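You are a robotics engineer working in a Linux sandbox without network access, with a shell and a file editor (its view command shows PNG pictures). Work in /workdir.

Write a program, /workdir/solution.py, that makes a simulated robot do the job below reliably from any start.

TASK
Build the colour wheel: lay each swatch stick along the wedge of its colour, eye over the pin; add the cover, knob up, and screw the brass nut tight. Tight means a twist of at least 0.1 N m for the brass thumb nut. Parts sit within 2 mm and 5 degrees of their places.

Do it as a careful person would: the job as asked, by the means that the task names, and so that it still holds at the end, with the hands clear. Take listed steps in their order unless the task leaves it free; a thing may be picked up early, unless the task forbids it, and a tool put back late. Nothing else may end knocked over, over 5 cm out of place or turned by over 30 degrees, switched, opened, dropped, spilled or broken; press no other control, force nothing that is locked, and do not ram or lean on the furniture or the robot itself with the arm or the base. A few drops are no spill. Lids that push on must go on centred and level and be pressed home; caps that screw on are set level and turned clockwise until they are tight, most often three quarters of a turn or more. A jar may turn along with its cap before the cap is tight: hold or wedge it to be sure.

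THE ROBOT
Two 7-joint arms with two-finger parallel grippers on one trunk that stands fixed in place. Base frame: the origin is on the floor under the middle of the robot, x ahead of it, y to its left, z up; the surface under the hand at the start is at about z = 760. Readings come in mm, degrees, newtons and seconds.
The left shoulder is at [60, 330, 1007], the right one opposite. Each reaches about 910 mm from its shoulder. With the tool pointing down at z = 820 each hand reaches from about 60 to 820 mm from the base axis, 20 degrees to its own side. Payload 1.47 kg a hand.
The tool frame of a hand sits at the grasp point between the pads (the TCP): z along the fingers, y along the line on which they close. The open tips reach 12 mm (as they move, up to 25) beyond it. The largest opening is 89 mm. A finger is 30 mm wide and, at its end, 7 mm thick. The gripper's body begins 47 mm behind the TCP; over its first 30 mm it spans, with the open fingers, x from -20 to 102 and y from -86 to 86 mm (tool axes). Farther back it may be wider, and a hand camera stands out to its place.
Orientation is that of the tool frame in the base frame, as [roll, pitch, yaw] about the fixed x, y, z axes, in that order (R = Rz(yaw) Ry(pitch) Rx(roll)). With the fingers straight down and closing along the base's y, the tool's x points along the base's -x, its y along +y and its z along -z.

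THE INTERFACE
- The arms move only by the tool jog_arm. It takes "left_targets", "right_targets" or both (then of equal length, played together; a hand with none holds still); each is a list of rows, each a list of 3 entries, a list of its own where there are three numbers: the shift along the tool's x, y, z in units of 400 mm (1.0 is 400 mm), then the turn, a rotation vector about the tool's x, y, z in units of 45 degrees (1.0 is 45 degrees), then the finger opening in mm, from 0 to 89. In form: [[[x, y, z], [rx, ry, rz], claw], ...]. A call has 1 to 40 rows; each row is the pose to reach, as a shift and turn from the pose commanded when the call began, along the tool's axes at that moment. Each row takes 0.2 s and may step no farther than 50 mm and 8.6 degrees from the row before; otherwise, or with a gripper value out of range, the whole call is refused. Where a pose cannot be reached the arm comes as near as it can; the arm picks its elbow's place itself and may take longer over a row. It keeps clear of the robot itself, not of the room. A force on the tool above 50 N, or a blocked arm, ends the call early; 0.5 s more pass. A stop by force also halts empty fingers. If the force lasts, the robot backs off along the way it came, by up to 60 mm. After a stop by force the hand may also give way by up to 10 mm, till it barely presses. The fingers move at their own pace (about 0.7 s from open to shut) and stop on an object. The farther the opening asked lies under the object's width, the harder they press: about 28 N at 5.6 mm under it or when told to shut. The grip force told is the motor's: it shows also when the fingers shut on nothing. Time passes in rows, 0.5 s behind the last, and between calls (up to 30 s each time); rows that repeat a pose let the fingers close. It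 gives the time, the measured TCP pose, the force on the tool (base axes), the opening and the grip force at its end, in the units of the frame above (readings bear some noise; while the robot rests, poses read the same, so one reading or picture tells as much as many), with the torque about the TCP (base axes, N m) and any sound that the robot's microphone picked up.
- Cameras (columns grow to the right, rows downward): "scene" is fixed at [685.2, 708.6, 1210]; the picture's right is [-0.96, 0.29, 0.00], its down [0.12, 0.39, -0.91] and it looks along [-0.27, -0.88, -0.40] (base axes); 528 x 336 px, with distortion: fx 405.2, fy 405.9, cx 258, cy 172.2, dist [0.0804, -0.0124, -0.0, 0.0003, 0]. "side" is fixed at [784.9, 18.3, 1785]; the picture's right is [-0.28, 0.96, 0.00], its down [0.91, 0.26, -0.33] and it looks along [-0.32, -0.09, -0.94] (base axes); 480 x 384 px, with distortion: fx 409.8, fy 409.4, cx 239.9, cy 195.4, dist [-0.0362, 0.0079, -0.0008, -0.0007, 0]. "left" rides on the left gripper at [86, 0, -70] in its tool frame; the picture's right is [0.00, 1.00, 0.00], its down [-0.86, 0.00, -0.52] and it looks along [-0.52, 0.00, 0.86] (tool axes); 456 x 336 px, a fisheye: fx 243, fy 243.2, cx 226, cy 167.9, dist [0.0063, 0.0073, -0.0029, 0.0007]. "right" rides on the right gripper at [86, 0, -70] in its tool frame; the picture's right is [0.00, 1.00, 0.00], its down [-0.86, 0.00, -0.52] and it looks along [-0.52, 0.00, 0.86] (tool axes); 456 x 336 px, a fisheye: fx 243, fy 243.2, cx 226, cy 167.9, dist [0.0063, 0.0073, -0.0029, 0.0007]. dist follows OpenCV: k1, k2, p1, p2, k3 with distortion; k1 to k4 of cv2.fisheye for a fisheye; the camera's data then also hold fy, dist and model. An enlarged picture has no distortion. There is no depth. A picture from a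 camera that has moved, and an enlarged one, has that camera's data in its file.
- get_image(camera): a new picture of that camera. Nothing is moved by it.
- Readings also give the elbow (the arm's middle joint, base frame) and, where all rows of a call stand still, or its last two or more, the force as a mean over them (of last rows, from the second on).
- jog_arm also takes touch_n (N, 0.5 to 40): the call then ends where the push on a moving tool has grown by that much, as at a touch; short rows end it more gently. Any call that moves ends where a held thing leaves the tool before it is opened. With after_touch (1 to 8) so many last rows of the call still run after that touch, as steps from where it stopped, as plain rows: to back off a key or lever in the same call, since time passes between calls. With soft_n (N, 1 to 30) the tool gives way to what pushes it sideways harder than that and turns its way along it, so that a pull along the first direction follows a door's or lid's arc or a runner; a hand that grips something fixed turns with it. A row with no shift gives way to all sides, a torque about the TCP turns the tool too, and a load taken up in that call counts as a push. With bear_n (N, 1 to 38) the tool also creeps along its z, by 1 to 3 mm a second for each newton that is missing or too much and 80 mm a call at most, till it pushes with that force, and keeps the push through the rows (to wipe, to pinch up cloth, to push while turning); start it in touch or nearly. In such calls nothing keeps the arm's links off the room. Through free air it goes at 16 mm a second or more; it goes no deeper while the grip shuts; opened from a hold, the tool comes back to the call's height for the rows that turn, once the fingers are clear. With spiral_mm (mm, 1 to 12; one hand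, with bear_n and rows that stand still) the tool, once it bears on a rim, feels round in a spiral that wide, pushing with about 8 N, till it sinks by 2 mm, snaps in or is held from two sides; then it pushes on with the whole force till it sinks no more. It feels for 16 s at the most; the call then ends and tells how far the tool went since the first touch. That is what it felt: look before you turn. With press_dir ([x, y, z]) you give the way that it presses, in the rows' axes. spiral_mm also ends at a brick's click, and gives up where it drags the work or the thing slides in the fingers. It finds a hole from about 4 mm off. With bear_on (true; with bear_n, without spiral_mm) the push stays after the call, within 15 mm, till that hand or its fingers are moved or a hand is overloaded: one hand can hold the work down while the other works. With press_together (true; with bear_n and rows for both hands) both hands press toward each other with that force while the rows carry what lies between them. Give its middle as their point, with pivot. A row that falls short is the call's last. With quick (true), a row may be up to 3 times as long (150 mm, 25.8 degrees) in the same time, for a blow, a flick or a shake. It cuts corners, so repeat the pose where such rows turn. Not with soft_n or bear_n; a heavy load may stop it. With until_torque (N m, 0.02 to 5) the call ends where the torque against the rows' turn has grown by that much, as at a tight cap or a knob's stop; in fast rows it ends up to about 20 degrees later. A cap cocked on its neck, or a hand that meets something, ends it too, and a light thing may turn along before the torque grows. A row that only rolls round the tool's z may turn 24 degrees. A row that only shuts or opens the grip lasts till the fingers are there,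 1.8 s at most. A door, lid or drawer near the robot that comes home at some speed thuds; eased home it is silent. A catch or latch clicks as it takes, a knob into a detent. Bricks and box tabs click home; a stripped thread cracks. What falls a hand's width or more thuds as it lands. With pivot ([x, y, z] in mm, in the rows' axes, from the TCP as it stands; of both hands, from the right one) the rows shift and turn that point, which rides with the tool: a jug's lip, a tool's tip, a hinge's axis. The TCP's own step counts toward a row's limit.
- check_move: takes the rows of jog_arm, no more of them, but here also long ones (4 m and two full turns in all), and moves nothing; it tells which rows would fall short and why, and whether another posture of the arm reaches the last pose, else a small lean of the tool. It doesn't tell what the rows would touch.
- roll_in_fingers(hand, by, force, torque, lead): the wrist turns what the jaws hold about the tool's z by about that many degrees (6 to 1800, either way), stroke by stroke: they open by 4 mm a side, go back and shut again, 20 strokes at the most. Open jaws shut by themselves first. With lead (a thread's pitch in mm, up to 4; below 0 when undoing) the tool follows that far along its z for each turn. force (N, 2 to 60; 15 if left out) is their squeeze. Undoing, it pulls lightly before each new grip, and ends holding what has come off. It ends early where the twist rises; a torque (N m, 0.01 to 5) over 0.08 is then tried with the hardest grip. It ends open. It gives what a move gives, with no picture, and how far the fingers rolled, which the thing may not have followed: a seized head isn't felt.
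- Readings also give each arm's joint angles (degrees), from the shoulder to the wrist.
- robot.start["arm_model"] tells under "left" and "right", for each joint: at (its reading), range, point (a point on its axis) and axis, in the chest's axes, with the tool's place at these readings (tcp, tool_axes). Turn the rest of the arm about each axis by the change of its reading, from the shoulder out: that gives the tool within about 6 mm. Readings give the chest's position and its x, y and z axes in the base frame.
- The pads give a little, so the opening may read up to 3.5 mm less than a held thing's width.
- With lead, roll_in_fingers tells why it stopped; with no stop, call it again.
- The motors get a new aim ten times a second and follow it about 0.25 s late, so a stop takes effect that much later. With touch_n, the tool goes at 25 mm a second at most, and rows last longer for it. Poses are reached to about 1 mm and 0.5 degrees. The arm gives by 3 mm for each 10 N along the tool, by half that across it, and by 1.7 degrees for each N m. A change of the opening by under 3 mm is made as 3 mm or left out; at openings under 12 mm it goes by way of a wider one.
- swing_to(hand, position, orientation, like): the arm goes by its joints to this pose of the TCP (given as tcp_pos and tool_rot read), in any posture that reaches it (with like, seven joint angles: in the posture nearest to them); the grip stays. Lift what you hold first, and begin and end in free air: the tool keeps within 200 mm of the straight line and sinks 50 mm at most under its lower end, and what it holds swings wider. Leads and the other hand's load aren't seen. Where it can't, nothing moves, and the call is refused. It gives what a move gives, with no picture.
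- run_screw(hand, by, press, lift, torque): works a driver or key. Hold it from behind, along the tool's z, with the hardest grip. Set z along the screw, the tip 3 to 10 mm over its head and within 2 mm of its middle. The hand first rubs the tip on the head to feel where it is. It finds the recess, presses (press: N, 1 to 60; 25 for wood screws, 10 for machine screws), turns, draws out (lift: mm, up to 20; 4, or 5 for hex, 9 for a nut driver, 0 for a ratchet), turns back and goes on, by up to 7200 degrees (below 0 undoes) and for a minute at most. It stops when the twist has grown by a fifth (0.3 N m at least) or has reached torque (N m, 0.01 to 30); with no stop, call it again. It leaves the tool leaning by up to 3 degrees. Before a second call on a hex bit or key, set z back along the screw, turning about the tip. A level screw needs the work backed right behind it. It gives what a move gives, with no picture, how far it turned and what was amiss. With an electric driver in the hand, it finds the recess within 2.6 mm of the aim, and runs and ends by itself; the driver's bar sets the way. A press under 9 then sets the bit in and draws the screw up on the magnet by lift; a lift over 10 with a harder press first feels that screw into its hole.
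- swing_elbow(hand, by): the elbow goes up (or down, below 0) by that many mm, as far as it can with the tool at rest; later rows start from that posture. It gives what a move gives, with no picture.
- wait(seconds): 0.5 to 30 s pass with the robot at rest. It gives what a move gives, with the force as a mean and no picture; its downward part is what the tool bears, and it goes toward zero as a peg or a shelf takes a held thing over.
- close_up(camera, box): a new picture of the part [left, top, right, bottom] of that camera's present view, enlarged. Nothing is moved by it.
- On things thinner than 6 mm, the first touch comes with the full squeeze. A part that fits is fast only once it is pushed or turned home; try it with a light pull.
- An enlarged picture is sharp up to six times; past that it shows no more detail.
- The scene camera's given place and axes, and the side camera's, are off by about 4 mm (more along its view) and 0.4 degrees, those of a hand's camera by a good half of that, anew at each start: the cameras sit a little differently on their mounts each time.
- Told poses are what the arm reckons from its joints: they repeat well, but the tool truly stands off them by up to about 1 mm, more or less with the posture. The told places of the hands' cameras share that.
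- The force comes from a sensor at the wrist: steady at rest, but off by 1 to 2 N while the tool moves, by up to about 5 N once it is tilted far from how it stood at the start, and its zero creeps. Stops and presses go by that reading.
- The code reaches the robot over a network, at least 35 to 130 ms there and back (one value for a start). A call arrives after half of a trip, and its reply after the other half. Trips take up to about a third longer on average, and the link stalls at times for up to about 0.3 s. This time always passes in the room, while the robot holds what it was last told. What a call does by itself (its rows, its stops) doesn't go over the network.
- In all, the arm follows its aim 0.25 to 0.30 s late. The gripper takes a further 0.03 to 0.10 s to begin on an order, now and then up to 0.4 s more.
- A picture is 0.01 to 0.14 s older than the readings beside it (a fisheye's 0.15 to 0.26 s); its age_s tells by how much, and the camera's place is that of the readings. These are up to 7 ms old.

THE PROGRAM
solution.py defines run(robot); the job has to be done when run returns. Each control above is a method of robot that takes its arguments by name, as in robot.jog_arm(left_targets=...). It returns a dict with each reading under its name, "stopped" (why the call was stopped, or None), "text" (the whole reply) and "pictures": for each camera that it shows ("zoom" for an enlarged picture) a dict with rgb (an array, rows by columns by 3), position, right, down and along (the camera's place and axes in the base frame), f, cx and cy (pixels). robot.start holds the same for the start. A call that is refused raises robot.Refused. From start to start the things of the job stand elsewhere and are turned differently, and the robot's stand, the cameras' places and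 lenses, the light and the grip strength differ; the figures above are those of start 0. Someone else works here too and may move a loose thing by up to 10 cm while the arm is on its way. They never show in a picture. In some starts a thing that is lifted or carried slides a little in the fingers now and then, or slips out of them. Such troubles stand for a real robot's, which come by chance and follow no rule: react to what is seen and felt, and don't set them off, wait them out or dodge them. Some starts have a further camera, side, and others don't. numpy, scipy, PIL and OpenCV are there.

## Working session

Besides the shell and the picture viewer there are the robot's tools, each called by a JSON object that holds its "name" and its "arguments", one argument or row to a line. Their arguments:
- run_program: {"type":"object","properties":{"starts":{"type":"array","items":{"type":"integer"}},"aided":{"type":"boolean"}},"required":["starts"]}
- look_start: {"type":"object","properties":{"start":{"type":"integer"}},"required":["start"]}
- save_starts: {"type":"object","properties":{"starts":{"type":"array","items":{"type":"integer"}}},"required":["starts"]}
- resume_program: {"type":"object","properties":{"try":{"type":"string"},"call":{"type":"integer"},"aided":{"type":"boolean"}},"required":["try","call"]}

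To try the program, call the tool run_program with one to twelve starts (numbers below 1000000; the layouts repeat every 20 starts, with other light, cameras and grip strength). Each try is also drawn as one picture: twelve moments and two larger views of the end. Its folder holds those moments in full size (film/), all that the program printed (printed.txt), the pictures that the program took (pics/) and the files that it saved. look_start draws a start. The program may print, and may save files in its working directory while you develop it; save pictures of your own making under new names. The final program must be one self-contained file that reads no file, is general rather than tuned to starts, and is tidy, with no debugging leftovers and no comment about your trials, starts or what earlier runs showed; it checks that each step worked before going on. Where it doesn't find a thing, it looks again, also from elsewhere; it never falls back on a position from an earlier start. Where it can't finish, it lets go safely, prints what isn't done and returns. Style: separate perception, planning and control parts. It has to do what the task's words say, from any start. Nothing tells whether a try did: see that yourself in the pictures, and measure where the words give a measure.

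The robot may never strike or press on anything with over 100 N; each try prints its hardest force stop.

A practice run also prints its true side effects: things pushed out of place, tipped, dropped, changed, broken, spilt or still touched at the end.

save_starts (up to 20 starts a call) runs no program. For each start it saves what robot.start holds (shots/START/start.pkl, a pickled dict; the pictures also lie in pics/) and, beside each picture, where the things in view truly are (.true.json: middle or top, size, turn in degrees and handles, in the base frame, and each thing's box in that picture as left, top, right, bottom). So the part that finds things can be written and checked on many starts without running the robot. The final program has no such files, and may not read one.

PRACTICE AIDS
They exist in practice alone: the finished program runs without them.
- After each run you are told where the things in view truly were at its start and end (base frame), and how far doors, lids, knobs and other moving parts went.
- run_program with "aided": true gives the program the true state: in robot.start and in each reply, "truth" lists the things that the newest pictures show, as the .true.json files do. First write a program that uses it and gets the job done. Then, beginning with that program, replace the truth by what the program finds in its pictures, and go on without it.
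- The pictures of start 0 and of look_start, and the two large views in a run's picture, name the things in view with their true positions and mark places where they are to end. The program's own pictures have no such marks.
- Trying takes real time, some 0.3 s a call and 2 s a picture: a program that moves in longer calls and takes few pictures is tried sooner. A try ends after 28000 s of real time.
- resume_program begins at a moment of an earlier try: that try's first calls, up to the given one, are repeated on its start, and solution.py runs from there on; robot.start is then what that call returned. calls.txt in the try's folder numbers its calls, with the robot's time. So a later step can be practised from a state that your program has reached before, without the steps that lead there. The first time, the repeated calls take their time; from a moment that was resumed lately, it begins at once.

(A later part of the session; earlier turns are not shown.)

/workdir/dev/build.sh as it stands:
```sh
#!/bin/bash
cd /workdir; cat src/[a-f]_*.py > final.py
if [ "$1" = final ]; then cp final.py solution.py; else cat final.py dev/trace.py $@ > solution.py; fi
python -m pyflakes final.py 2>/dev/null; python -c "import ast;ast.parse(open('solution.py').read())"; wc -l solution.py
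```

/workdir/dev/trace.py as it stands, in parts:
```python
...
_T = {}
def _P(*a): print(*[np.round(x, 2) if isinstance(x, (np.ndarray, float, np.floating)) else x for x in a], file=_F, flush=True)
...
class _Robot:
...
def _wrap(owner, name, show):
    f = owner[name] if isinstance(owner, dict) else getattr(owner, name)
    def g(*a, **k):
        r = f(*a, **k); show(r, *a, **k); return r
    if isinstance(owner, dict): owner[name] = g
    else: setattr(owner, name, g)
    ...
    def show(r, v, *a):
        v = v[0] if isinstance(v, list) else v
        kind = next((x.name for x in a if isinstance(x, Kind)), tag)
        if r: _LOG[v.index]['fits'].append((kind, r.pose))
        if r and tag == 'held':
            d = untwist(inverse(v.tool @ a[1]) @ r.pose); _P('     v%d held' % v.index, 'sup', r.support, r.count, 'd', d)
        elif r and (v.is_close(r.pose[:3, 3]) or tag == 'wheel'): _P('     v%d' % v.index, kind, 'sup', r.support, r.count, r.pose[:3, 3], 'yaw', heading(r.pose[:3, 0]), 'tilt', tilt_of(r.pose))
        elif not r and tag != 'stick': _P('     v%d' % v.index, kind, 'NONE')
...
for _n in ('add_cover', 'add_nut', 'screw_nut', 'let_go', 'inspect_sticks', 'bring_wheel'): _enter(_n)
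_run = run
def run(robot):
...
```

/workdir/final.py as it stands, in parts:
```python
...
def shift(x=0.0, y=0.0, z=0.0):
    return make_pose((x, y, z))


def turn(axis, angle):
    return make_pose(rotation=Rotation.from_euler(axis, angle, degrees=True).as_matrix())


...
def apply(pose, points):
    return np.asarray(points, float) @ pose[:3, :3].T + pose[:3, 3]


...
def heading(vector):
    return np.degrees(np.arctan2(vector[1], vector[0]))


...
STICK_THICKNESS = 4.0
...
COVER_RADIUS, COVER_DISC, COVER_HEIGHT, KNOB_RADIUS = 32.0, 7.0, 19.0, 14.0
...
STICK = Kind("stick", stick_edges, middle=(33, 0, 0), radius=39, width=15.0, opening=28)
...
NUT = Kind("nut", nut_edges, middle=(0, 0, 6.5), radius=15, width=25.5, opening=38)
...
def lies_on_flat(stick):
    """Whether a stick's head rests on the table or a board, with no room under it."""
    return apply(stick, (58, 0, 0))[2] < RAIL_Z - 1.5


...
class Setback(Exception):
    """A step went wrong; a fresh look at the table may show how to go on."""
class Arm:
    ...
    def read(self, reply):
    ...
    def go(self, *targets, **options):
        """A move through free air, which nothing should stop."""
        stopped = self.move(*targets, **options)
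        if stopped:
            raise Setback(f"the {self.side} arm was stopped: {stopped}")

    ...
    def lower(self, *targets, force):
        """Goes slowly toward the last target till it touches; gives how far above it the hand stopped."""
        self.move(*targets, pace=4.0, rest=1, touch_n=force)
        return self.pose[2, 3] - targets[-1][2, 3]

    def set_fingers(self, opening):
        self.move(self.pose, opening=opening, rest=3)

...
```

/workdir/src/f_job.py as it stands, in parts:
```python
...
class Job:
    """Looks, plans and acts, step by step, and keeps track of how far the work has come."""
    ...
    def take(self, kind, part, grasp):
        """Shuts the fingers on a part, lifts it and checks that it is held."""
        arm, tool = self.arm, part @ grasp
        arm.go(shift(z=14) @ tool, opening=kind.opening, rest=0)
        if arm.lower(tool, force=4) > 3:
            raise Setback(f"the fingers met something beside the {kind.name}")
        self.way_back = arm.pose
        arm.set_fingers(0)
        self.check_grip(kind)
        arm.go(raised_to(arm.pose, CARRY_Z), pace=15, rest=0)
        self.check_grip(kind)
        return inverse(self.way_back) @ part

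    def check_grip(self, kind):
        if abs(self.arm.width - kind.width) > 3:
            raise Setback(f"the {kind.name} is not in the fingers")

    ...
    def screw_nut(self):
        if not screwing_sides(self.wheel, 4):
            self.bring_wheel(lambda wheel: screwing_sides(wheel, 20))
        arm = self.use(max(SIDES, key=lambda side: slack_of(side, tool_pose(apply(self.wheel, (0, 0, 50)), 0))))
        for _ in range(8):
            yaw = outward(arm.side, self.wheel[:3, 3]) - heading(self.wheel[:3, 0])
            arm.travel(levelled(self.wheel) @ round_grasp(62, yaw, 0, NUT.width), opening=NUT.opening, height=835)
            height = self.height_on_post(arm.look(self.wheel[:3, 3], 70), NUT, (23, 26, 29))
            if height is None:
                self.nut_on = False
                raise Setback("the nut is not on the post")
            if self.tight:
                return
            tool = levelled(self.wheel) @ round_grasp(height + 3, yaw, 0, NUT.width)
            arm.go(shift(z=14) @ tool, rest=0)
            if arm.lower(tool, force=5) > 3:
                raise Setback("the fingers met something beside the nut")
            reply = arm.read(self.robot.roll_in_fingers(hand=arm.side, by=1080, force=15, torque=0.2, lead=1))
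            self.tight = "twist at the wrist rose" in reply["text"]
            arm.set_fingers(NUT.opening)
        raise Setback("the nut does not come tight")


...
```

```bash
cd /workdir && sed -n '/^def run/,$p' runs/010_start0/solution.py | cut -c1-200; head -c 2500 runs/010_start0/printed.txt; echo; cat runs/009_start0/printed.txt | cut -c1-400 | tail -20; cat runs/010_start0/calls.txt | head -5;  cat runs/009_start0/calls.txt | tail -5
```

```text
def run(robot):
    try: main(robot)
    finally: pickle.dump(LOG,open('log.pkl','wb'))
def main(robot):
    A=Arm(robot,'right'); A.opening=0
    def tr(cam='scene'):
        t=truth(robot.get_image(camera=cam)); print('   ',[(n,t[n]['centre'],t[n]['yaw'],t[n]['tilt'],t[n]['foot_top_z']) for n in ('brass thumb nut','colour wheel base') if n in t]); 
    def ex(r):
        A.read(r); print([l for l in r['text'].split('\n') if not l.startswith(('left','chest'))],r['stopped'])

    r=robot.roll_in_fingers(hand='right',by=720,force=15,torque=0.15,lead=1.0); ex(r); tr(); A.snap('rolled',[166,150,286,270])
    A.aim=A.pose.copy()
    A.move(opening=0,settle=4); A.wait(); print(A.width,A.force,A.reply['right_ft_torque'])
    for k in range(12):
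        A.move(A.aim@turn('z',1.5),loaded=True,settle=3); print(k,A.force,A.reply['right_ft_torque'],A.reply['right_tool_rot'])
        if k%3==2: tr()
    A.move(opening=40,settle=3); A.move(shift(z=50)@A.aim); tr(); A.snap('rolled',[146,100,306,260])
['clock: 329.0', 'right_tcp_pos: [536.4, -110.2, 831.6]', 'right_tool_rot: [-179.6, 0.0, -41.7]', 'right_wrist_force: [-0.1, -0.1, 0.3]', 'right_mean force: [-0.11, -0.21, 0.35]', 'right_ft_torque: [0.02, -0.01, 0.0]', 'right_width: 38.8', 'right_finger_force: 0.0', 'right_joint angles: [23.4, 20.0, 1.3, 114.9, -0.5, 44.8, 66.8]', 'right_elbow: [197.0, -269.0, 1264.0]', 'fingers rolled: 83.0', 'strokes: 3', 'stopped: the twist at the wrist rose to the torque asked for'] the twist at the wrist rose to the torque asked for
    [('brass thumb nut', [536.0, -110.0, 809.0], 71.0, 0, [803.0, 816.0]), ('colour wheel base', [536.0, -110.0, 787.0], -74.0, 0, [760.0, 813.0])]
25.5 [-0.22 -0.17  0.43] [0.0, -0.04, 0.0]
0 [-0.34 -0.15  0.53] [0.02, -0.03, 0.09] [-179.6, -0.1, -43.1]
1 [-0.13 -0.18  0.28] [0.02, 0.02, 0.1] [-179.6, -0.1, -44.8]
2 [-0.1   0.06  0.55] [0.05, -0.08, 0.12] [-179.6, -0.1, -46.1]
    [('brass thumb nut', [536.0, -110.0, 809.0], 68.0, 0, [803.0, 816.0]), ('colour wheel base', [536.0, -110.0, 787.0], -74.0, 0, [760.0, 813.0])]
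3 [-0.17 -0.07  0.66] [0.01, 0.09, 0.1] [-179.6, -0.1, -47.6]
4 [-0.04  0.02  0.6 ] [0.05, -0.12, 0.14] [-179.7, -0.1, -49.0]
5 [-0.11 -0.19  0.52] [0.04, -0.1, 0.13] [-179.7, -0.1, -50.8]
    [('brass thumb nut', [536.0, -110.0, 809.0], 65.0, 0, [803.0, 816.0]), ('colour wheel base', [536.0, -110.0, 787.0], -75.0, 0, [760.0, 813.0])]
6 [-0.09 -0.28  0.58] [0.02, -0.07, 0.16] [-179.8, -0.1, -52.1]
7 [-0.02  0.01  0.72] [-0.05, 0.11, 0.13] [-179.6, 0.1, -53.6]
8 [ 0.18 -0.16  0.75] [-0.02, 0.03, 0.14] [-179.6, 0.1, -55.3]
    [('brass thumb nut', [536.0, -110.0, 809.0], 62.0, 0, [803.0, 816.0]), ('colour wheel base', [536.0, -110.0, 787.0], -75.0, 0, [760.0, 813.0])]
9 [-0.05 -0.13  0.89] [0.0, -0.09, 0.16] [-179.6, 0.1, -56.6]
10 [-0.11 -0.07  0.93] [0.01, 0.07, 0.17] [-179.6, 0.1, -58.0]
11 [-0.09 -0.15  0.75] [0.01, 0.06, 0.16] [-179.7, 0.1, -59.5]
    [('brass thumb nut', [536.0, -110.0, 809.0], 60.0, 0, [803.0, 816.0]), ('colour wheel base', [536.0, -110.0, 787.0], -75.0, 0, [760.0, 813.0])]
    [('brass thumb nut', [536.0, -110.0, 809.0], 60.0, 0, [803.0, 816.0]), ('colour wheel base', [536.0, -110.0, 787.0], -75.0, 0, [760.0, 813.0])]

[-28.2  35.3  59.6 111.9 -37.7  54.6 -10. ]
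['clock: 206.5', 'right_tcp_pos: [537.5, -111.1, 835.0]', 'right_tool_rot: [179.7, -0.2, -120.0]', 'right_wrist_force: [0.2, -0.1, 0.5]', 'right_mean force: [0.11, -0.2, 0.48]', 'right_ft_torque: [0.01, 0.04, 0.0]', 'right_width: 38.8', 'right_finger_force: 0.1', 'right_joint angles: [25.2, 20.1, -0.6, 113.9, 0.5, 46.3, 144.3]', 'right_elbow: [196.0, -267.0, 1264.0]', 'fingers rolled: 720.0', 'str
    [('brass thumb nut', [537.0, -110.0, 813.0], 170.0, 0, [807.0, 820.0]), ('colour wheel base', [537.0, -110.0, 787.0], -74.0, 0, [760.0, 813.0])]
['clock: 256.6', 'right_tcp_pos: [537.6, -110.4, 833.0]', 'right_tool_rot: [179.6, 0.1, -120.4]', 'right_wrist_force: [-0.1, 0.0, 0.1]', 'right_mean force: [-0.01, -0.05, 0.14]', 'right_ft_torque: [-0.01, 0.0, 0.0]', 'right_width: 38.8', 'right_finger_force: 0.0', 'right_joint angles: [32.1, 20.5, -8.0, 113.9, 4.5, 46.1, 141.9]', 'right_elbow: [191.9, -256.1, 1262.9]', 'fingers rolled: 720.0', 'st
    [('brass thumb nut', [537.0, -110.0, 811.0], 171.0, 0, [805.0, 818.0]), ('colour wheel base', [537.0, -110.0, 787.0], -74.0, 0, [760.0, 813.0])]
['clock: 306.4', 'right_tcp_pos: [537.0, -110.0, 831.5]', 'right_tool_rot: [-179.9, 0.4, -120.7]', 'right_wrist_force: [-0.2, -0.1, 0.3]', 'right_mean force: [-0.1, 0.0, 0.33]', 'right_ft_torque: [0.01, -0.03, 0.0]', 'right_width: 38.8', 'right_finger_force: 0.0', 'right_joint angles: [34.5, 20.4, -10.4, 114.7, 5.4, 45.0, 141.7]', 'right_elbow: [188.9, -252.9, 1264.0]', 'fingers rolled: 720.0', 's
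    [('brass thumb nut', [536.0, -110.0, 809.0], 171.0, 0, [803.0, 816.0]), ('colour wheel base', [536.0, -110.0, 787.0], -74.0, 0, [760.0, 813.0])]
1 3.4 s swing_to
2 7.6 s swing_to
3 9.7 s jog_arm
4 9.7 s close_up
5 9.8 s get_image
135 256.7 s get_image
136 256.7 s close_up
137 306.4 s roll_in_fingers
138 306.5 s get_image
139 306.5 s close_up
```

```bash
cd /workdir && python - <<'E'
p='src/f_job.py'; s=open(p).read()
old=s[s.index("            reply = arm.read(self.robot.roll_in_fingers"):s.index("        raise Setback(\"the nut does not come tight\")")]
new='''            if height > STICK_THICKNESS + COVER_HEIGHT + 0.7 or self.twist_nut(6) < 0.04:
                arm.read(self.robot.roll_in_fingers(hand=arm.side, by=1080, force=15, torque=0.15, lead=1))
            self.tight = self.twist_nut(30) >= 0.15
'''
s=s.replace(old,new)
s=s.replace('''

def run(robot):''','''
    def twist_nut(self, most):
        """Turns the nut in small steps, by at most so many degrees; gives the twist that it bore."""
        arm, twists = self.arm, [0.0]
        arm.set_fingers(NUT.opening)
        unloaded = arm.torque[2]
        arm.set_fingers(0)
        self.check_grip(NUT)
        for _ in range(most // 2):
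            arm.go(arm.pose @ turn("z", 2))
            twists.append(arm.torque[2] - unloaded)
            if min(twists[-2:]) >= 0.18:
                break
        arm.set_fingers(NUT.opening)
        return max(map(min, zip(twists, twists[1:])))


def run(robot):''')
s=s.replace('''        if arm.lower(tool, force=4) > 3:
            raise Setback(f"the fingers met something beside the {kind.name}")
''','''        deeper = 4.0 if kind is STICK and lies_on_flat(part) else 0.0
        if arm.lower(shift(z=-deeper) @ tool, force=4) > 3 + deeper:
            raise Setback(f"the fingers met something beside the {kind.name}")
''')
open(p,'w').write(s)
p='dev/trace.py'; s=open(p).read()
s=s.replace("_run = run","""_wrap(Job, 'twist_nut', lambda r, job, most: _P('     twist', most, r, 'F', job.arm.force, _brief('brass thumb nut'), _brief('colour wheel base')))
def _brief(n):
    t = _T.get(n); return t and (t['centre'], t['yaw'], t['tilt'])
_wrap(Job, 'let_go', lambda r, job: _P('     hand', job.arm.side, apply(job.arm.pose, (0, 0, 25)), 'yaw', heading(job.arm.pose[:3, 0])))
def _odd(r, job, thorough):
    _P('   truth odd', {n.split()[0 if 'swatch' in n else -1]: _brief(n) for n, t in _T.items() if 'board' not in n and not ('swatch' in n and t['tilt'] < 2 and t['centre'][2] in (778, 782))})
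_wrap(Job, 'survey', _odd)
Job.MAX_SETBACKS = 5
_run = run""")
open(p,'w').write(s)
E
dev/build.sh
```

```text
1523 solution.py
```

{"name": "run_program", "arguments": {
  "starts": [0,2,3,4,5,6],
  "aided": true
}}

```text
start 0: the program ran to its end; ended at 40 s after 18 calls; force stops 0; side effects: none; picture: runs/015_start0/film.png
truly, at the start (base frame, mm): colour wheel base middle [538.0, -111.0, 787.0], turned 164.0 degrees; red swatch stick middle [544.0, -444.0, 778.0], turned 172.0 degrees; orange swatch stick middle [600.0, 147.0, 778.0], turned 174.0 degrees; yellow swatch stick middle [560.0, -325.0, 778.0], turned 172.0 degrees; green swatch stick middle [593.0, 67.0, 778.0], turned 174.0 degrees; teal swatch stick middle [533.0, -523.0, 778.0], turned 172.0 degrees; blue swatch stick middle [608.0, 226.0, 778.0], turned 174.0 degrees; purple swatch stick middle [549.0, -404.0, 778.0], turned 172.0 degrees; pink swatch stick middle [589.0, 27.0, 778.0], turned 174.0 degrees; white swatch stick middle [604.0, 186.0, 778.0], turned 174.0 degrees; grey swatch stick middle [538.0, -483.0, 778.0], turned 172.0 degrees; black swatch stick middle [596.0, 107.0, 778.0], turned 174.0 degrees; brown swatch stick middle [555.0, -365.0, 778.0], turned 172.0 degrees; round hub cover middle [703.0, -22.0, 775.0], turned -38.0 degrees; brass thumb nut middle [632.0, -272.0, 767.0], turned 170.0 degrees; right colour wheel parts board middle [575.0, -428.0, 768.0], turned -98.0 degrees
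truly, at the end (base frame, mm): colour wheel base middle [538.0, -111.0, 787.0], turned 164.0 degrees; red swatch stick middle [544.0, -444.0, 778.0], turned 172.0 degrees; orange swatch stick middle [600.0, 147.0, 778.0], turned 174.0 degrees; yellow swatch stick middle [560.0, -325.0, 778.0], turned 172.0 degrees; green swatch stick middle [593.0, 67.0, 778.0], turned 174.0 degrees; teal swatch stick middle [533.0, -523.0, 778.0], turned 172.0 degrees; blue swatch stick middle [608.0, 226.0, 778.0], turned 174.0 degrees; purple swatch stick middle [549.0, -404.0, 778.0], turned 172.0 degrees; pink swatch stick middle [589.0, 27.0, 778.0], turned 174.0 degrees; white swatch stick middle [604.0, 186.0, 778.0], turned 174.0 degrees; grey swatch stick middle [538.0, -483.0, 778.0], turned 172.0 degrees; black swatch stick middle [596.0, 107.0, 778.0], turned 174.0 degrees; brown swatch stick middle [555.0, -365.0, 778.0], turned 172.0 degrees; round hub cover middle [703.0, -22.0, 775.0], turned -38.0 degrees; brass thumb nut middle [632.0, -272.0, 767.0], turned 170.0 degrees; right colour wheel parts board middle [575.0, -428.0, 768.0], turned -98.0 degrees
truly, parts that move: sanding bit turns from 0 (shut) to 360 (open) degrees: -0 at the start, -0 to -0 on the way, -0 at the end
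Traceback (most recent call last):
  File "solution.py", line 1520, in run
    try: _run(_Robot(robot))
         ~~~~^^^^^^^^^^^^^^^
  File "solution.py", line 1446, in run
    job.run()
    ~~~~~~~^^
  File "solution.py", line 1026, in run
    self.survey(thorough=False)
    ~~~~~~~~~~~^^^^^^^^^^^^^^^^
  File "solution.py", line 1473, in g
    r = f(*a, **k); show(r, *a, **k); return r
                    ~~~~^^^^^^^^^^^^
  File "solution.py", line 1514, in _odd
    _P('   truth odd', {n.split()[0 if 'swatch' in n else -1]: _brief(n) for n, t in _T.items() if 'board' not in n and not ('swatch' in n and t['tilt'] < 2 and t['centre'][2] in (778, 782))})
                                                               ~~~~~~^^^
  File "solution.py", line 1511, in _brief
    t = _T.get(n); return t and (t['centre'], t['yaw'], t['tilt'])
                                              ~^^^^^^^
KeyError: 'yaw'

start 2: the program ran to its end; ended at 40 s after 18 calls; force stops 0; side effects: none; picture: runs/015_start2/film.png
truly, at the start (base frame, mm): colour wheel base middle [625.0, -205.0, 787.0], turned 129.0 degrees; red swatch stick middle [538.0, -466.0, 778.0], turned -178.0 degrees; orange swatch stick middle [540.0, 75.0, 778.0], turned -177.0 degrees; yellow swatch stick middle [533.0, -346.0, 778.0], turned -178.0 degrees; green swatch stick middle [545.0, -5.0, 778.0], turned -177.0 degrees; teal swatch stick middle [541.0, -546.0, 778.0], turned -178.0 degrees; blue swatch stick middle [536.0, 155.0, 778.0], turned -177.0 degrees; purple swatch stick middle [536.0, -426.0, 778.0], turned -178.0 degrees; pink swatch stick middle [547.0, -45.0, 778.0], turned -177.0 degrees; white swatch stick middle [538.0, 115.0, 778.0], turned -177.0 degrees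; grey swatch stick middle [539.0, -506.0, 778.0], turned -178.0 degrees; black swatch stick middle [543.0, 35.0, 778.0], turned -177.0 degrees; brown swatch stick middle [534.0, -386.0, 778.0], turned -178.0 degrees; round hub cover middle [655.0, 151.0, 777.0], turned -142.0 degrees; brass thumb nut middle [638.0, -459.0, 774.0], turned -100.0 degrees; left colour wheel parts board middle [571.0, 56.0, 768.0], turned -87.0 degrees
truly, at the end (base frame, mm): colour wheel base middle [625.0, -205.0, 787.0], turned 129.0 degrees; red swatch stick middle [538.0, -466.0, 778.0], turned -178.0 degrees; orange swatch stick middle [540.0, 75.0, 778.0], turned -177.0 degrees; yellow swatch stick middle [533.0, -346.0, 778.0], turned -178.0 degrees; green swatch stick middle [545.0, -5.0, 778.0], turned -177.0 degrees; teal swatch stick middle [541.0, -546.0, 778.0], turned -178.0 degrees; blue swatch stick middle [536.0, 155.0, 778.0], turned -177.0 degrees; purple swatch stick middle [536.0, -426.0, 778.0], turned -178.0 degrees; pink swatch stick middle [547.0, -45.0, 778.0], turned -177.0 degrees; white swatch stick middle [538.0, 115.0, 778.0], turned -177.0 degrees; grey swatch stick middle [539.0, -506.0, 778.0], turned -178.0 degrees; black swatch stick middle [543.0, 35.0, 778.0], turned -177.0 degrees; brown swatch stick middle [534.0, -386.0, 778.0], turned -178.0 degrees; round hub cover middle [655.0, 151.0, 777.0], turned -142.0 degrees; brass thumb nut middle [638.0, -459.0, 774.0], turned -100.0 degrees; right colour wheel parts board middle [566.0, -445.0, 768.0], turned -88.0 degrees
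truly, parts that move: electric nail file switch turns from -12 (shut) to 12 (open) degrees: -12 at the start, -12 to -12 on the way, -12 at the end
Traceback (most recent call last):
  File "solution.py", line 1520, in run
    try: _run(_Robot(robot))
         ~~~~^^^^^^^^^^^^^^^
  File "solution.py", line 1446, in run
    job.run()
    ~~~~~~~^^
  File "solution.py", line 1026, in run
    self.survey(thorough=False)
    ~~~~~~~~~~~^^^^^^^^^^^^^^^^
  File "solution.py", line 1473, in g
    r = f(*a, **k); show(r, *a, **k); return r
                    ~~~~^^^^^^^^^^^^
  File "solution.py", line 1514, in _odd
    _P('   truth odd', {n.split()[0 if 'swatch' in n else -1]: _brief(n) for n, t in _T.items() if 'board' not in n and not ('swatch' in n and t['tilt'] < 2 and t['centre'][2] in (778, 782))})
                                                               ~~~~~~^^^
  File "solution.py", line 1511, in _brief
    t = _T.get(n); return t and (t['centre'], t['yaw'], t['tilt'])
                                              ~^^^^^^^
KeyError: 'yaw'

start 3: the program ran to its end; ended at 40 s after 18 calls; force stops 0; side effects: none; picture: runs/015_start3/film.png
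truly, at the start (base frame, mm): colour wheel base middle [706.0, -100.0, 787.0], turned -42.0 degrees; red swatch stick middle [684.0, -389.0, 778.0], turned 177.0 degrees; orange swatch stick middle [668.0, 214.0, 778.0], turned -170.0 degrees; yellow swatch stick middle [689.0, -269.0, 778.0], turned 177.0 degrees; green swatch stick middle [682.0, 135.0, 778.0], turned -170.0 degrees; teal swatch stick middle [680.0, -469.0, 778.0], turned 177.0 degrees; blue swatch stick middle [654.0, 293.0, 778.0], turned -170.0 degrees; purple swatch stick middle [685.0, -349.0, 778.0], turned 177.0 degrees; pink swatch stick middle [689.0, 96.0, 778.0], turned -170.0 degrees; white swatch stick middle [661.0, 254.0, 778.0], turned -170.0 degrees; grey swatch stick middle [682.0, -429.0, 778.0], turned 177.0 degrees; black swatch stick middle [675.0, 175.0, 778.0], turned -170.0 degrees; brown swatch stick middle [687.0, -309.0, 778.0], turned 177.0 degrees; round hub cover middle [763.0, 261.0, 777.0], turned -26.0 degrees; brass thumb nut middle [753.0, -496.0, 774.0], turned -22.0 degrees
truly, at the end (base frame, mm): colour wheel base middle [706.0, -100.0, 787.0], turned -42.0 degrees; red swatch stick middle [684.0, -389.0, 778.0], turned 177.0 degrees; orange swatch stick middle [668.0, 214.0, 778.0], turned -170.0 degrees; yellow swatch stick middle [689.0, -269.0, 778.0], turned 177.0 degrees; green swatch stick middle [682.0, 135.0, 778.0], turned -170.0 degrees; teal swatch stick middle [680.0, -469.0, 778.0], turned 177.0 degrees; blue swatch stick middle [654.0, 293.0, 778.0], turned -170.0 degrees; purple swatch stick middle [685.0, -349.0, 778.0], turned 177.0 degrees; pink swatch stick middle [689.0, 96.0, 778.0], turned -170.0 degrees; white swatch stick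 middle [661.0, 254.0, 778.0], turned -170.0 degrees; grey swatch stick middle [682.0, -429.0, 778.0], turned 177.0 degrees; black swatch stick middle [675.0, 175.0, 778.0], turned -170.0 degrees; brown swatch stick middle [687.0, -309.0, 778.0], turned 177.0 degrees; round hub cover middle [763.0, 261.0, 777.0], turned -26.0 degrees; brass thumb nut middle [753.0, -496.0, 774.0], turned -22.0 degrees; right colour wheel parts board middle [714.0, -370.0, 768.0], turned -93.0 degrees
truly, parts that move: sanding bit turns from 0 (shut) to 360 (open) degrees: -0 at the start, -0 to -0 on the way, -0 at the end
Traceback (most recent call last):
  File "solution.py", line 1520, in run
    try: _run(_Robot(robot))
         ~~~~^^^^^^^^^^^^^^^
  File "solution.py", line 1446, in run
    job.run()
    ~~~~~~~^^
  File "solution.py", line 1026, in run
    self.survey(thorough=False)
    ~~~~~~~~~~~^^^^^^^^^^^^^^^^
  File "solution.py", line 1473, in g
    r = f(*a, **k); show(r, *a, **k); return r
                    ~~~~^^^^^^^^^^^^
  File "solution.py", line 1514, in _odd
    _P('   truth odd', {n.split()[0 if 'swatch' in n else -1]: _brief(n) for n, t in _T.items() if 'board' not in n and not ('swatch' in n and t['tilt'] < 2 and t['centre'][2] in (778, 782))})
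                                                               ~~~~~~^^^
  File "solution.py", line 1511, in _brief
    t = _T.get(n); return t and (t['centre'], t['yaw'], t['tilt'])
                                              ~^^^^^^^
KeyError: 'yaw'

start 4: the program ran to its end; ended at 40 s after 18 calls; force stops 0; side effects: none; picture: runs/015_start4/film.png
truly, at the start (base frame, mm): colour wheel base middle [694.0, -220.0, 787.0], turned 54.0 degrees; red swatch stick middle [696.0, -493.0, 778.0], turned 175.0 degrees; orange swatch stick middle [733.0, 113.0, 778.0], turned 171.0 degrees; yellow swatch stick middle [707.0, -373.0, 778.0], turned 175.0 degrees; green swatch stick middle [721.0, 34.0, 778.0], turned 171.0 degrees; teal swatch stick middle [689.0, -573.0, 778.0], turned 175.0 degrees; blue swatch stick middle [745.0, 192.0, 778.0], turned 171.0 degrees; purple swatch stick middle [700.0, -453.0, 778.0], turned 175.0 degrees; pink swatch stick middle [715.0, -6.0, 778.0], turned 171.0 degrees; white swatch stick middle [739.0, 152.0, 778.0], turned 171.0 degrees; grey swatch stick middle [693.0, -533.0, 778.0], turned 175.0 degrees; black swatch stick middle [727.0, 73.0, 778.0], turned 171.0 degrees; brown swatch stick middle [704.0, -413.0, 778.0], turned 175.0 degrees; round hub cover middle [807.0, -40.0, 777.0], turned -107.0 degrees; brass thumb nut middle [828.0, -356.0, 772.0], turned -176.0 degrees
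truly, at the end (base frame, mm): colour wheel base middle [694.0, -220.0, 787.0], turned 54.0 degrees; red swatch stick middle [696.0, -493.0, 778.0], turned 175.0 degrees; orange swatch stick middle [733.0, 113.0, 778.0], turned 171.0 degrees; yellow swatch stick middle [707.0, -373.0, 778.0], turned 175.0 degrees; green swatch stick middle [721.0, 34.0, 778.0], turned 171.0 degrees; teal swatch stick middle [689.0, -573.0, 778.0], turned 175.0 degrees; blue swatch stick middle [745.0, 192.0, 778.0], turned 171.0 degrees; purple swatch stick middle [700.0, -453.0, 778.0], turned 175.0 degrees; pink swatch stick middle [715.0, -6.0, 778.0], turned 171.0 degrees; white swatch stick middle [739.0, 152.0, 778.0], turned 171.0 degrees; grey swatch stick middle [693.0, -533.0, 778.0], turned 175.0 degrees; black swatch stick middle [727.0, 73.0, 778.0], turned 171.0 degrees; brown swatch stick middle [704.0, -413.0, 778.0], turned 175.0 degrees; round hub cover middle [807.0, -40.0, 777.0], turned -107.0 degrees; brass thumb nut middle [828.0, -356.0, 772.0], turned -176.0 degrees; right colour wheel parts board middle [727.0, -476.0, 768.0], turned -95.0 degrees
truly, parts that move: electric nail file switch turns from -12 (shut) to 12 (open) degrees: -12 at the start, -12 to -12 on the way, -12 at the end
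Traceback (most recent call last):
  File "solution.py", line 1520, in run
    try: _run(_Robot(robot))
         ~~~~^^^^^^^^^^^^^^^
  File "solution.py", line 1446, in run
    job.run()
    ~~~~~~~^^
  File "solution.py", line 1026, in run
    self.survey(thorough=False)
    ~~~~~~~~~~~^^^^^^^^^^^^^^^^
  File "solution.py", line 1473, in g
    r = f(*a, **k); show(r, *a, **k); return r
                    ~~~~^^^^^^^^^^^^
  File "solution.py", line 1514, in _odd
    _P('   truth odd', {n.split()[0 if 'swatch' in n else -1]: _brief(n) for n, t in _T.items() if 'board' not in n and not ('swatch' in n and t['tilt'] < 2 and t['centre'][2] in (778, 782))})
                                                               ~~~~~~^^^
  File "solution.py", line 1511, in _brief
    t = _T.get(n); return t and (t['centre'], t['yaw'], t['tilt'])
                                              ~^^^^^^^
KeyError: 'yaw'

start 5: the program ran to its end; ended at 40 s after 18 calls; force stops 0; side effects: none; picture: runs/015_start5/film.png
truly, at the start (base frame, mm): colour wheel base middle [656.0, -78.0, 787.0], turned -33.0 degrees; red swatch stick middle [635.0, -372.0, 778.0], turned -173.0 degrees; orange swatch stick middle [584.0, 191.0, 778.0], turned 179.0 degrees; yellow swatch stick middle [621.0, -253.0, 778.0], turned -173.0 degrees; green swatch stick middle [582.0, 111.0, 778.0], turned 179.0 degrees; teal swatch stick middle [644.0, -451.0, 778.0], turned -173.0 degrees; blue swatch stick middle [586.0, 271.0, 778.0], turned 179.0 degrees; purple swatch stick middle [630.0, -332.0, 778.0], turned -173.0 degrees; pink swatch stick middle [581.0, 71.0, 778.0], turned 179.0 degrees; white swatch stick middle [585.0, 231.0, 778.0], turned 179.0 degrees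; grey swatch stick middle [639.0, -412.0, 778.0], turned -173.0 degrees; black swatch stick middle [583.0, 151.0, 778.0], turned 179.0 degrees; brown swatch stick middle [626.0, -292.0, 778.0], turned -173.0 degrees; round hub cover middle [707.0, 180.0, 776.0], turned -35.0 degrees; brass thumb nut middle [629.0, -501.0, 767.0], turned 88.0 degrees; right colour wheel parts board middle [662.0, -349.0, 768.0], turned -83.0 degrees
truly, at the end (base frame, mm): colour wheel base middle [656.0, -78.0, 787.0], turned -33.0 degrees; red swatch stick middle [635.0, -372.0, 778.0], turned -173.0 degrees; orange swatch stick middle [584.0, 191.0, 778.0], turned 179.0 degrees; yellow swatch stick middle [621.0, -253.0, 778.0], turned -173.0 degrees; green swatch stick middle [582.0, 111.0, 778.0], turned 179.0 degrees; teal swatch stick middle [644.0, -451.0, 778.0], turned -173.0 degrees; blue swatch stick middle [586.0, 271.0, 778.0], turned 179.0 degrees; purple swatch stick middle [630.0, -332.0, 778.0], turned -173.0 degrees; pink swatch stick middle [581.0, 71.0, 778.0], turned 179.0 degrees; white swatch stick middle [585.0, 231.0, 778.0], turned 179.0 degrees; grey swatch stick middle [639.0, -412.0, 778.0], turned -173.0 degrees; black swatch stick middle [583.0, 151.0, 778.0], turned 179.0 degrees; brown swatch stick middle [626.0, -292.0, 778.0], turned -173.0 degrees; round hub cover middle [707.0, 180.0, 776.0], turned -35.0 degrees; brass thumb nut middle [629.0, -501.0, 767.0], turned 88.0 degrees; right colour wheel parts board middle [662.0, -349.0, 768.0], turned -83.0 degrees
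truly, parts that move: sanding bit turns from 0 (shut) to 360 (open) degrees: -0 at the start, -0 to -0 on the way, -0 at the end
Traceback (most recent call last):
  File "solution.py", line 1520, in run
    try: _run(_Robot(robot))
         ~~~~^^^^^^^^^^^^^^^
  File "solution.py", line 1446, in run
    job.run()
    ~~~~~~~^^
  File "solution.py", line 1026, in run
    self.survey(thorough=False)
    ~~~~~~~~~~~^^^^^^^^^^^^^^^^
  File "solution.py", line 1473, in g
    r = f(*a, **k); show(r, *a, **k); return r
                    ~~~~^^^^^^^^^^^^
  File "solution.py", line 1514, in _odd
    _P('   truth odd', {n.split()[0 if 'swatch' in n else -1]: _brief(n) for n, t in _T.items() if 'board' not in n and not ('swatch' in n and t['tilt'] < 2 and t['centre'][2] in (778, 782))})
                                                               ~~~~~~^^^
  File "solution.py", line 1511, in _brief
    t = _T.get(n); return t and (t['centre'], t['yaw'], t['tilt'])
                                              ~^^^^^^^
KeyError: 'yaw'

start 6: the program ran to its end; ended at 40 s after 18 calls; force stops 0; side effects: none; picture: runs/015_start6/film.png
truly, at the start (base frame, mm): colour wheel base middle [669.0, -221.0, 787.0], turned 123.0 degrees; red swatch stick middle [600.0, -507.0, 778.0], turned -175.0 degrees; orange swatch stick middle [636.0, 86.0, 778.0], turned 176.0 degrees; yellow swatch stick middle [590.0, -387.0, 778.0], turned -175.0 degrees; green swatch stick middle [630.0, 7.0, 778.0], turned 176.0 degrees; teal swatch stick middle [608.0, -586.0, 778.0], turned -175.0 degrees; blue swatch stick middle [641.0, 166.0, 778.0], turned 176.0 degrees; purple swatch stick middle [597.0, -467.0, 778.0], turned -175.0 degrees; pink swatch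 stick middle [627.0, -33.0, 778.0], turned 176.0 degrees; white swatch stick middle [638.0, 126.0, 778.0], turned 176.0 degrees; grey swatch stick middle [604.0, -547.0, 778.0], turned -175.0 degrees; black swatch stick middle [633.0, 47.0, 778.0], turned 176.0 degrees; brown swatch stick middle [593.0, -427.0, 778.0], turned -175.0 degrees; round hub cover middle [738.0, -75.0, 776.0], turned 105.0 degrees; brass thumb nut middle [696.0, -502.0, 774.0], turned 145.0 degrees; left colour wheel parts board middle [663.0, 64.0, 768.0], turned -94.0 degrees
truly, at the end (base frame, mm): colour wheel base middle [669.0, -221.0, 787.0], turned 123.0 degrees; red swatch stick middle [600.0, -507.0, 778.0], turned -175.0 degrees; orange swatch stick middle [636.0, 86.0, 778.0], turned 176.0 degrees; yellow swatch stick middle [590.0, -387.0, 778.0], turned -175.0 degrees; green swatch stick middle [630.0, 7.0, 778.0], turned 176.0 degrees; teal swatch stick middle [608.0, -586.0, 778.0], turned -175.0 degrees; blue swatch stick middle [641.0, 166.0, 778.0], turned 176.0 degrees; purple swatch stick middle [597.0, -467.0, 778.0], turned -175.0 degrees; pink swatch stick middle [627.0, -33.0, 778.0], turned 176.0 degrees; white swatch stick middle [638.0, 126.0, 778.0], turned 176.0 degrees; grey swatch stick middle [604.0, -547.0, 778.0], turned -175.0 degrees; black swatch stick middle [633.0, 47.0, 778.0], turned 176.0 degrees; brown swatch stick middle [593.0, -427.0, 778.0], turned -175.0 degrees; round hub cover middle [738.0, -75.0, 776.0], turned 105.0 degrees; brass thumb nut middle [696.0, -502.0, 774.0], turned 145.0 degrees; right colour wheel parts board middle [628.0, -484.0, 768.0], turned -85.0 degrees
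truly, parts that move: electric nail file switch turns from -12 (shut) to 12 (open) degrees: -12 at the start, -12 to -12 on the way, -12 at the end
Traceback (most recent call last):
  File "solution.py", line 1520, in run
    try: _run(_Robot(robot))
         ~~~~^^^^^^^^^^^^^^^
  File "solution.py", line 1446, in run
    job.run()
    ~~~~~~~^^
  File "solution.py", line 1026, in run
    self.survey(thorough=False)
    ~~~~~~~~~~~^^^^^^^^^^^^^^^^
  File "solution.py", line 1473, in g
    r = f(*a, **k); show(r, *a, **k); return r
                    ~~~~^^^^^^^^^^^^
  File "solution.py", line 1514, in _odd
    _P('   truth odd', {n.split()[0 if 'swatch' in n else -1]: _brief(n) for n, t in _T.items() if 'board' not in n and not ('swatch' in n and t['tilt'] < 2 and t['centre'][2] in (778, 782))})
                                                               ~~~~~~^^^
  File "solution.py", line 1511, in _brief
    t = _T.get(n); return t and (t['centre'], t['yaw'], t['tilt'])
                                              ~^^^^^^^
KeyError: 'yaw'
```

```bash
cd /workdir && tail -qn1 runs/015_*/trace.txt && python - <<'E'
p='dev/trace.py'; s=open(p).read()
s=s.replace("r = f(*a, **k); show(r, *a, **k); return r","""r = f(*a, **k)
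        try: show(r, *a, **k)
        except Exception as e: _P('trace error', name, repr(e))
        return r""")
s=s.replace("(t['centre'], t['yaw'], t['tilt'])","(t.get('centre'), t.get('yaw'), t.get('tilt'))")
s=s.replace("if 'board' not in n and not","if ('swatch' in n or 'cover' in n or 'nut' in n or 'base' in n) and 'centre' in t and not")
open(p,'w').write(s)
E
dev/build.sh
```

```text
END real 75.13 cpu 25.25
END real 90.35 cpu 26.55
END real 96.34 cpu 26.53
END real 76.49 cpu 25.3
END real 94.52 cpu 26.39
END real 98.1 cpu 25.81
1526 solution.py
```

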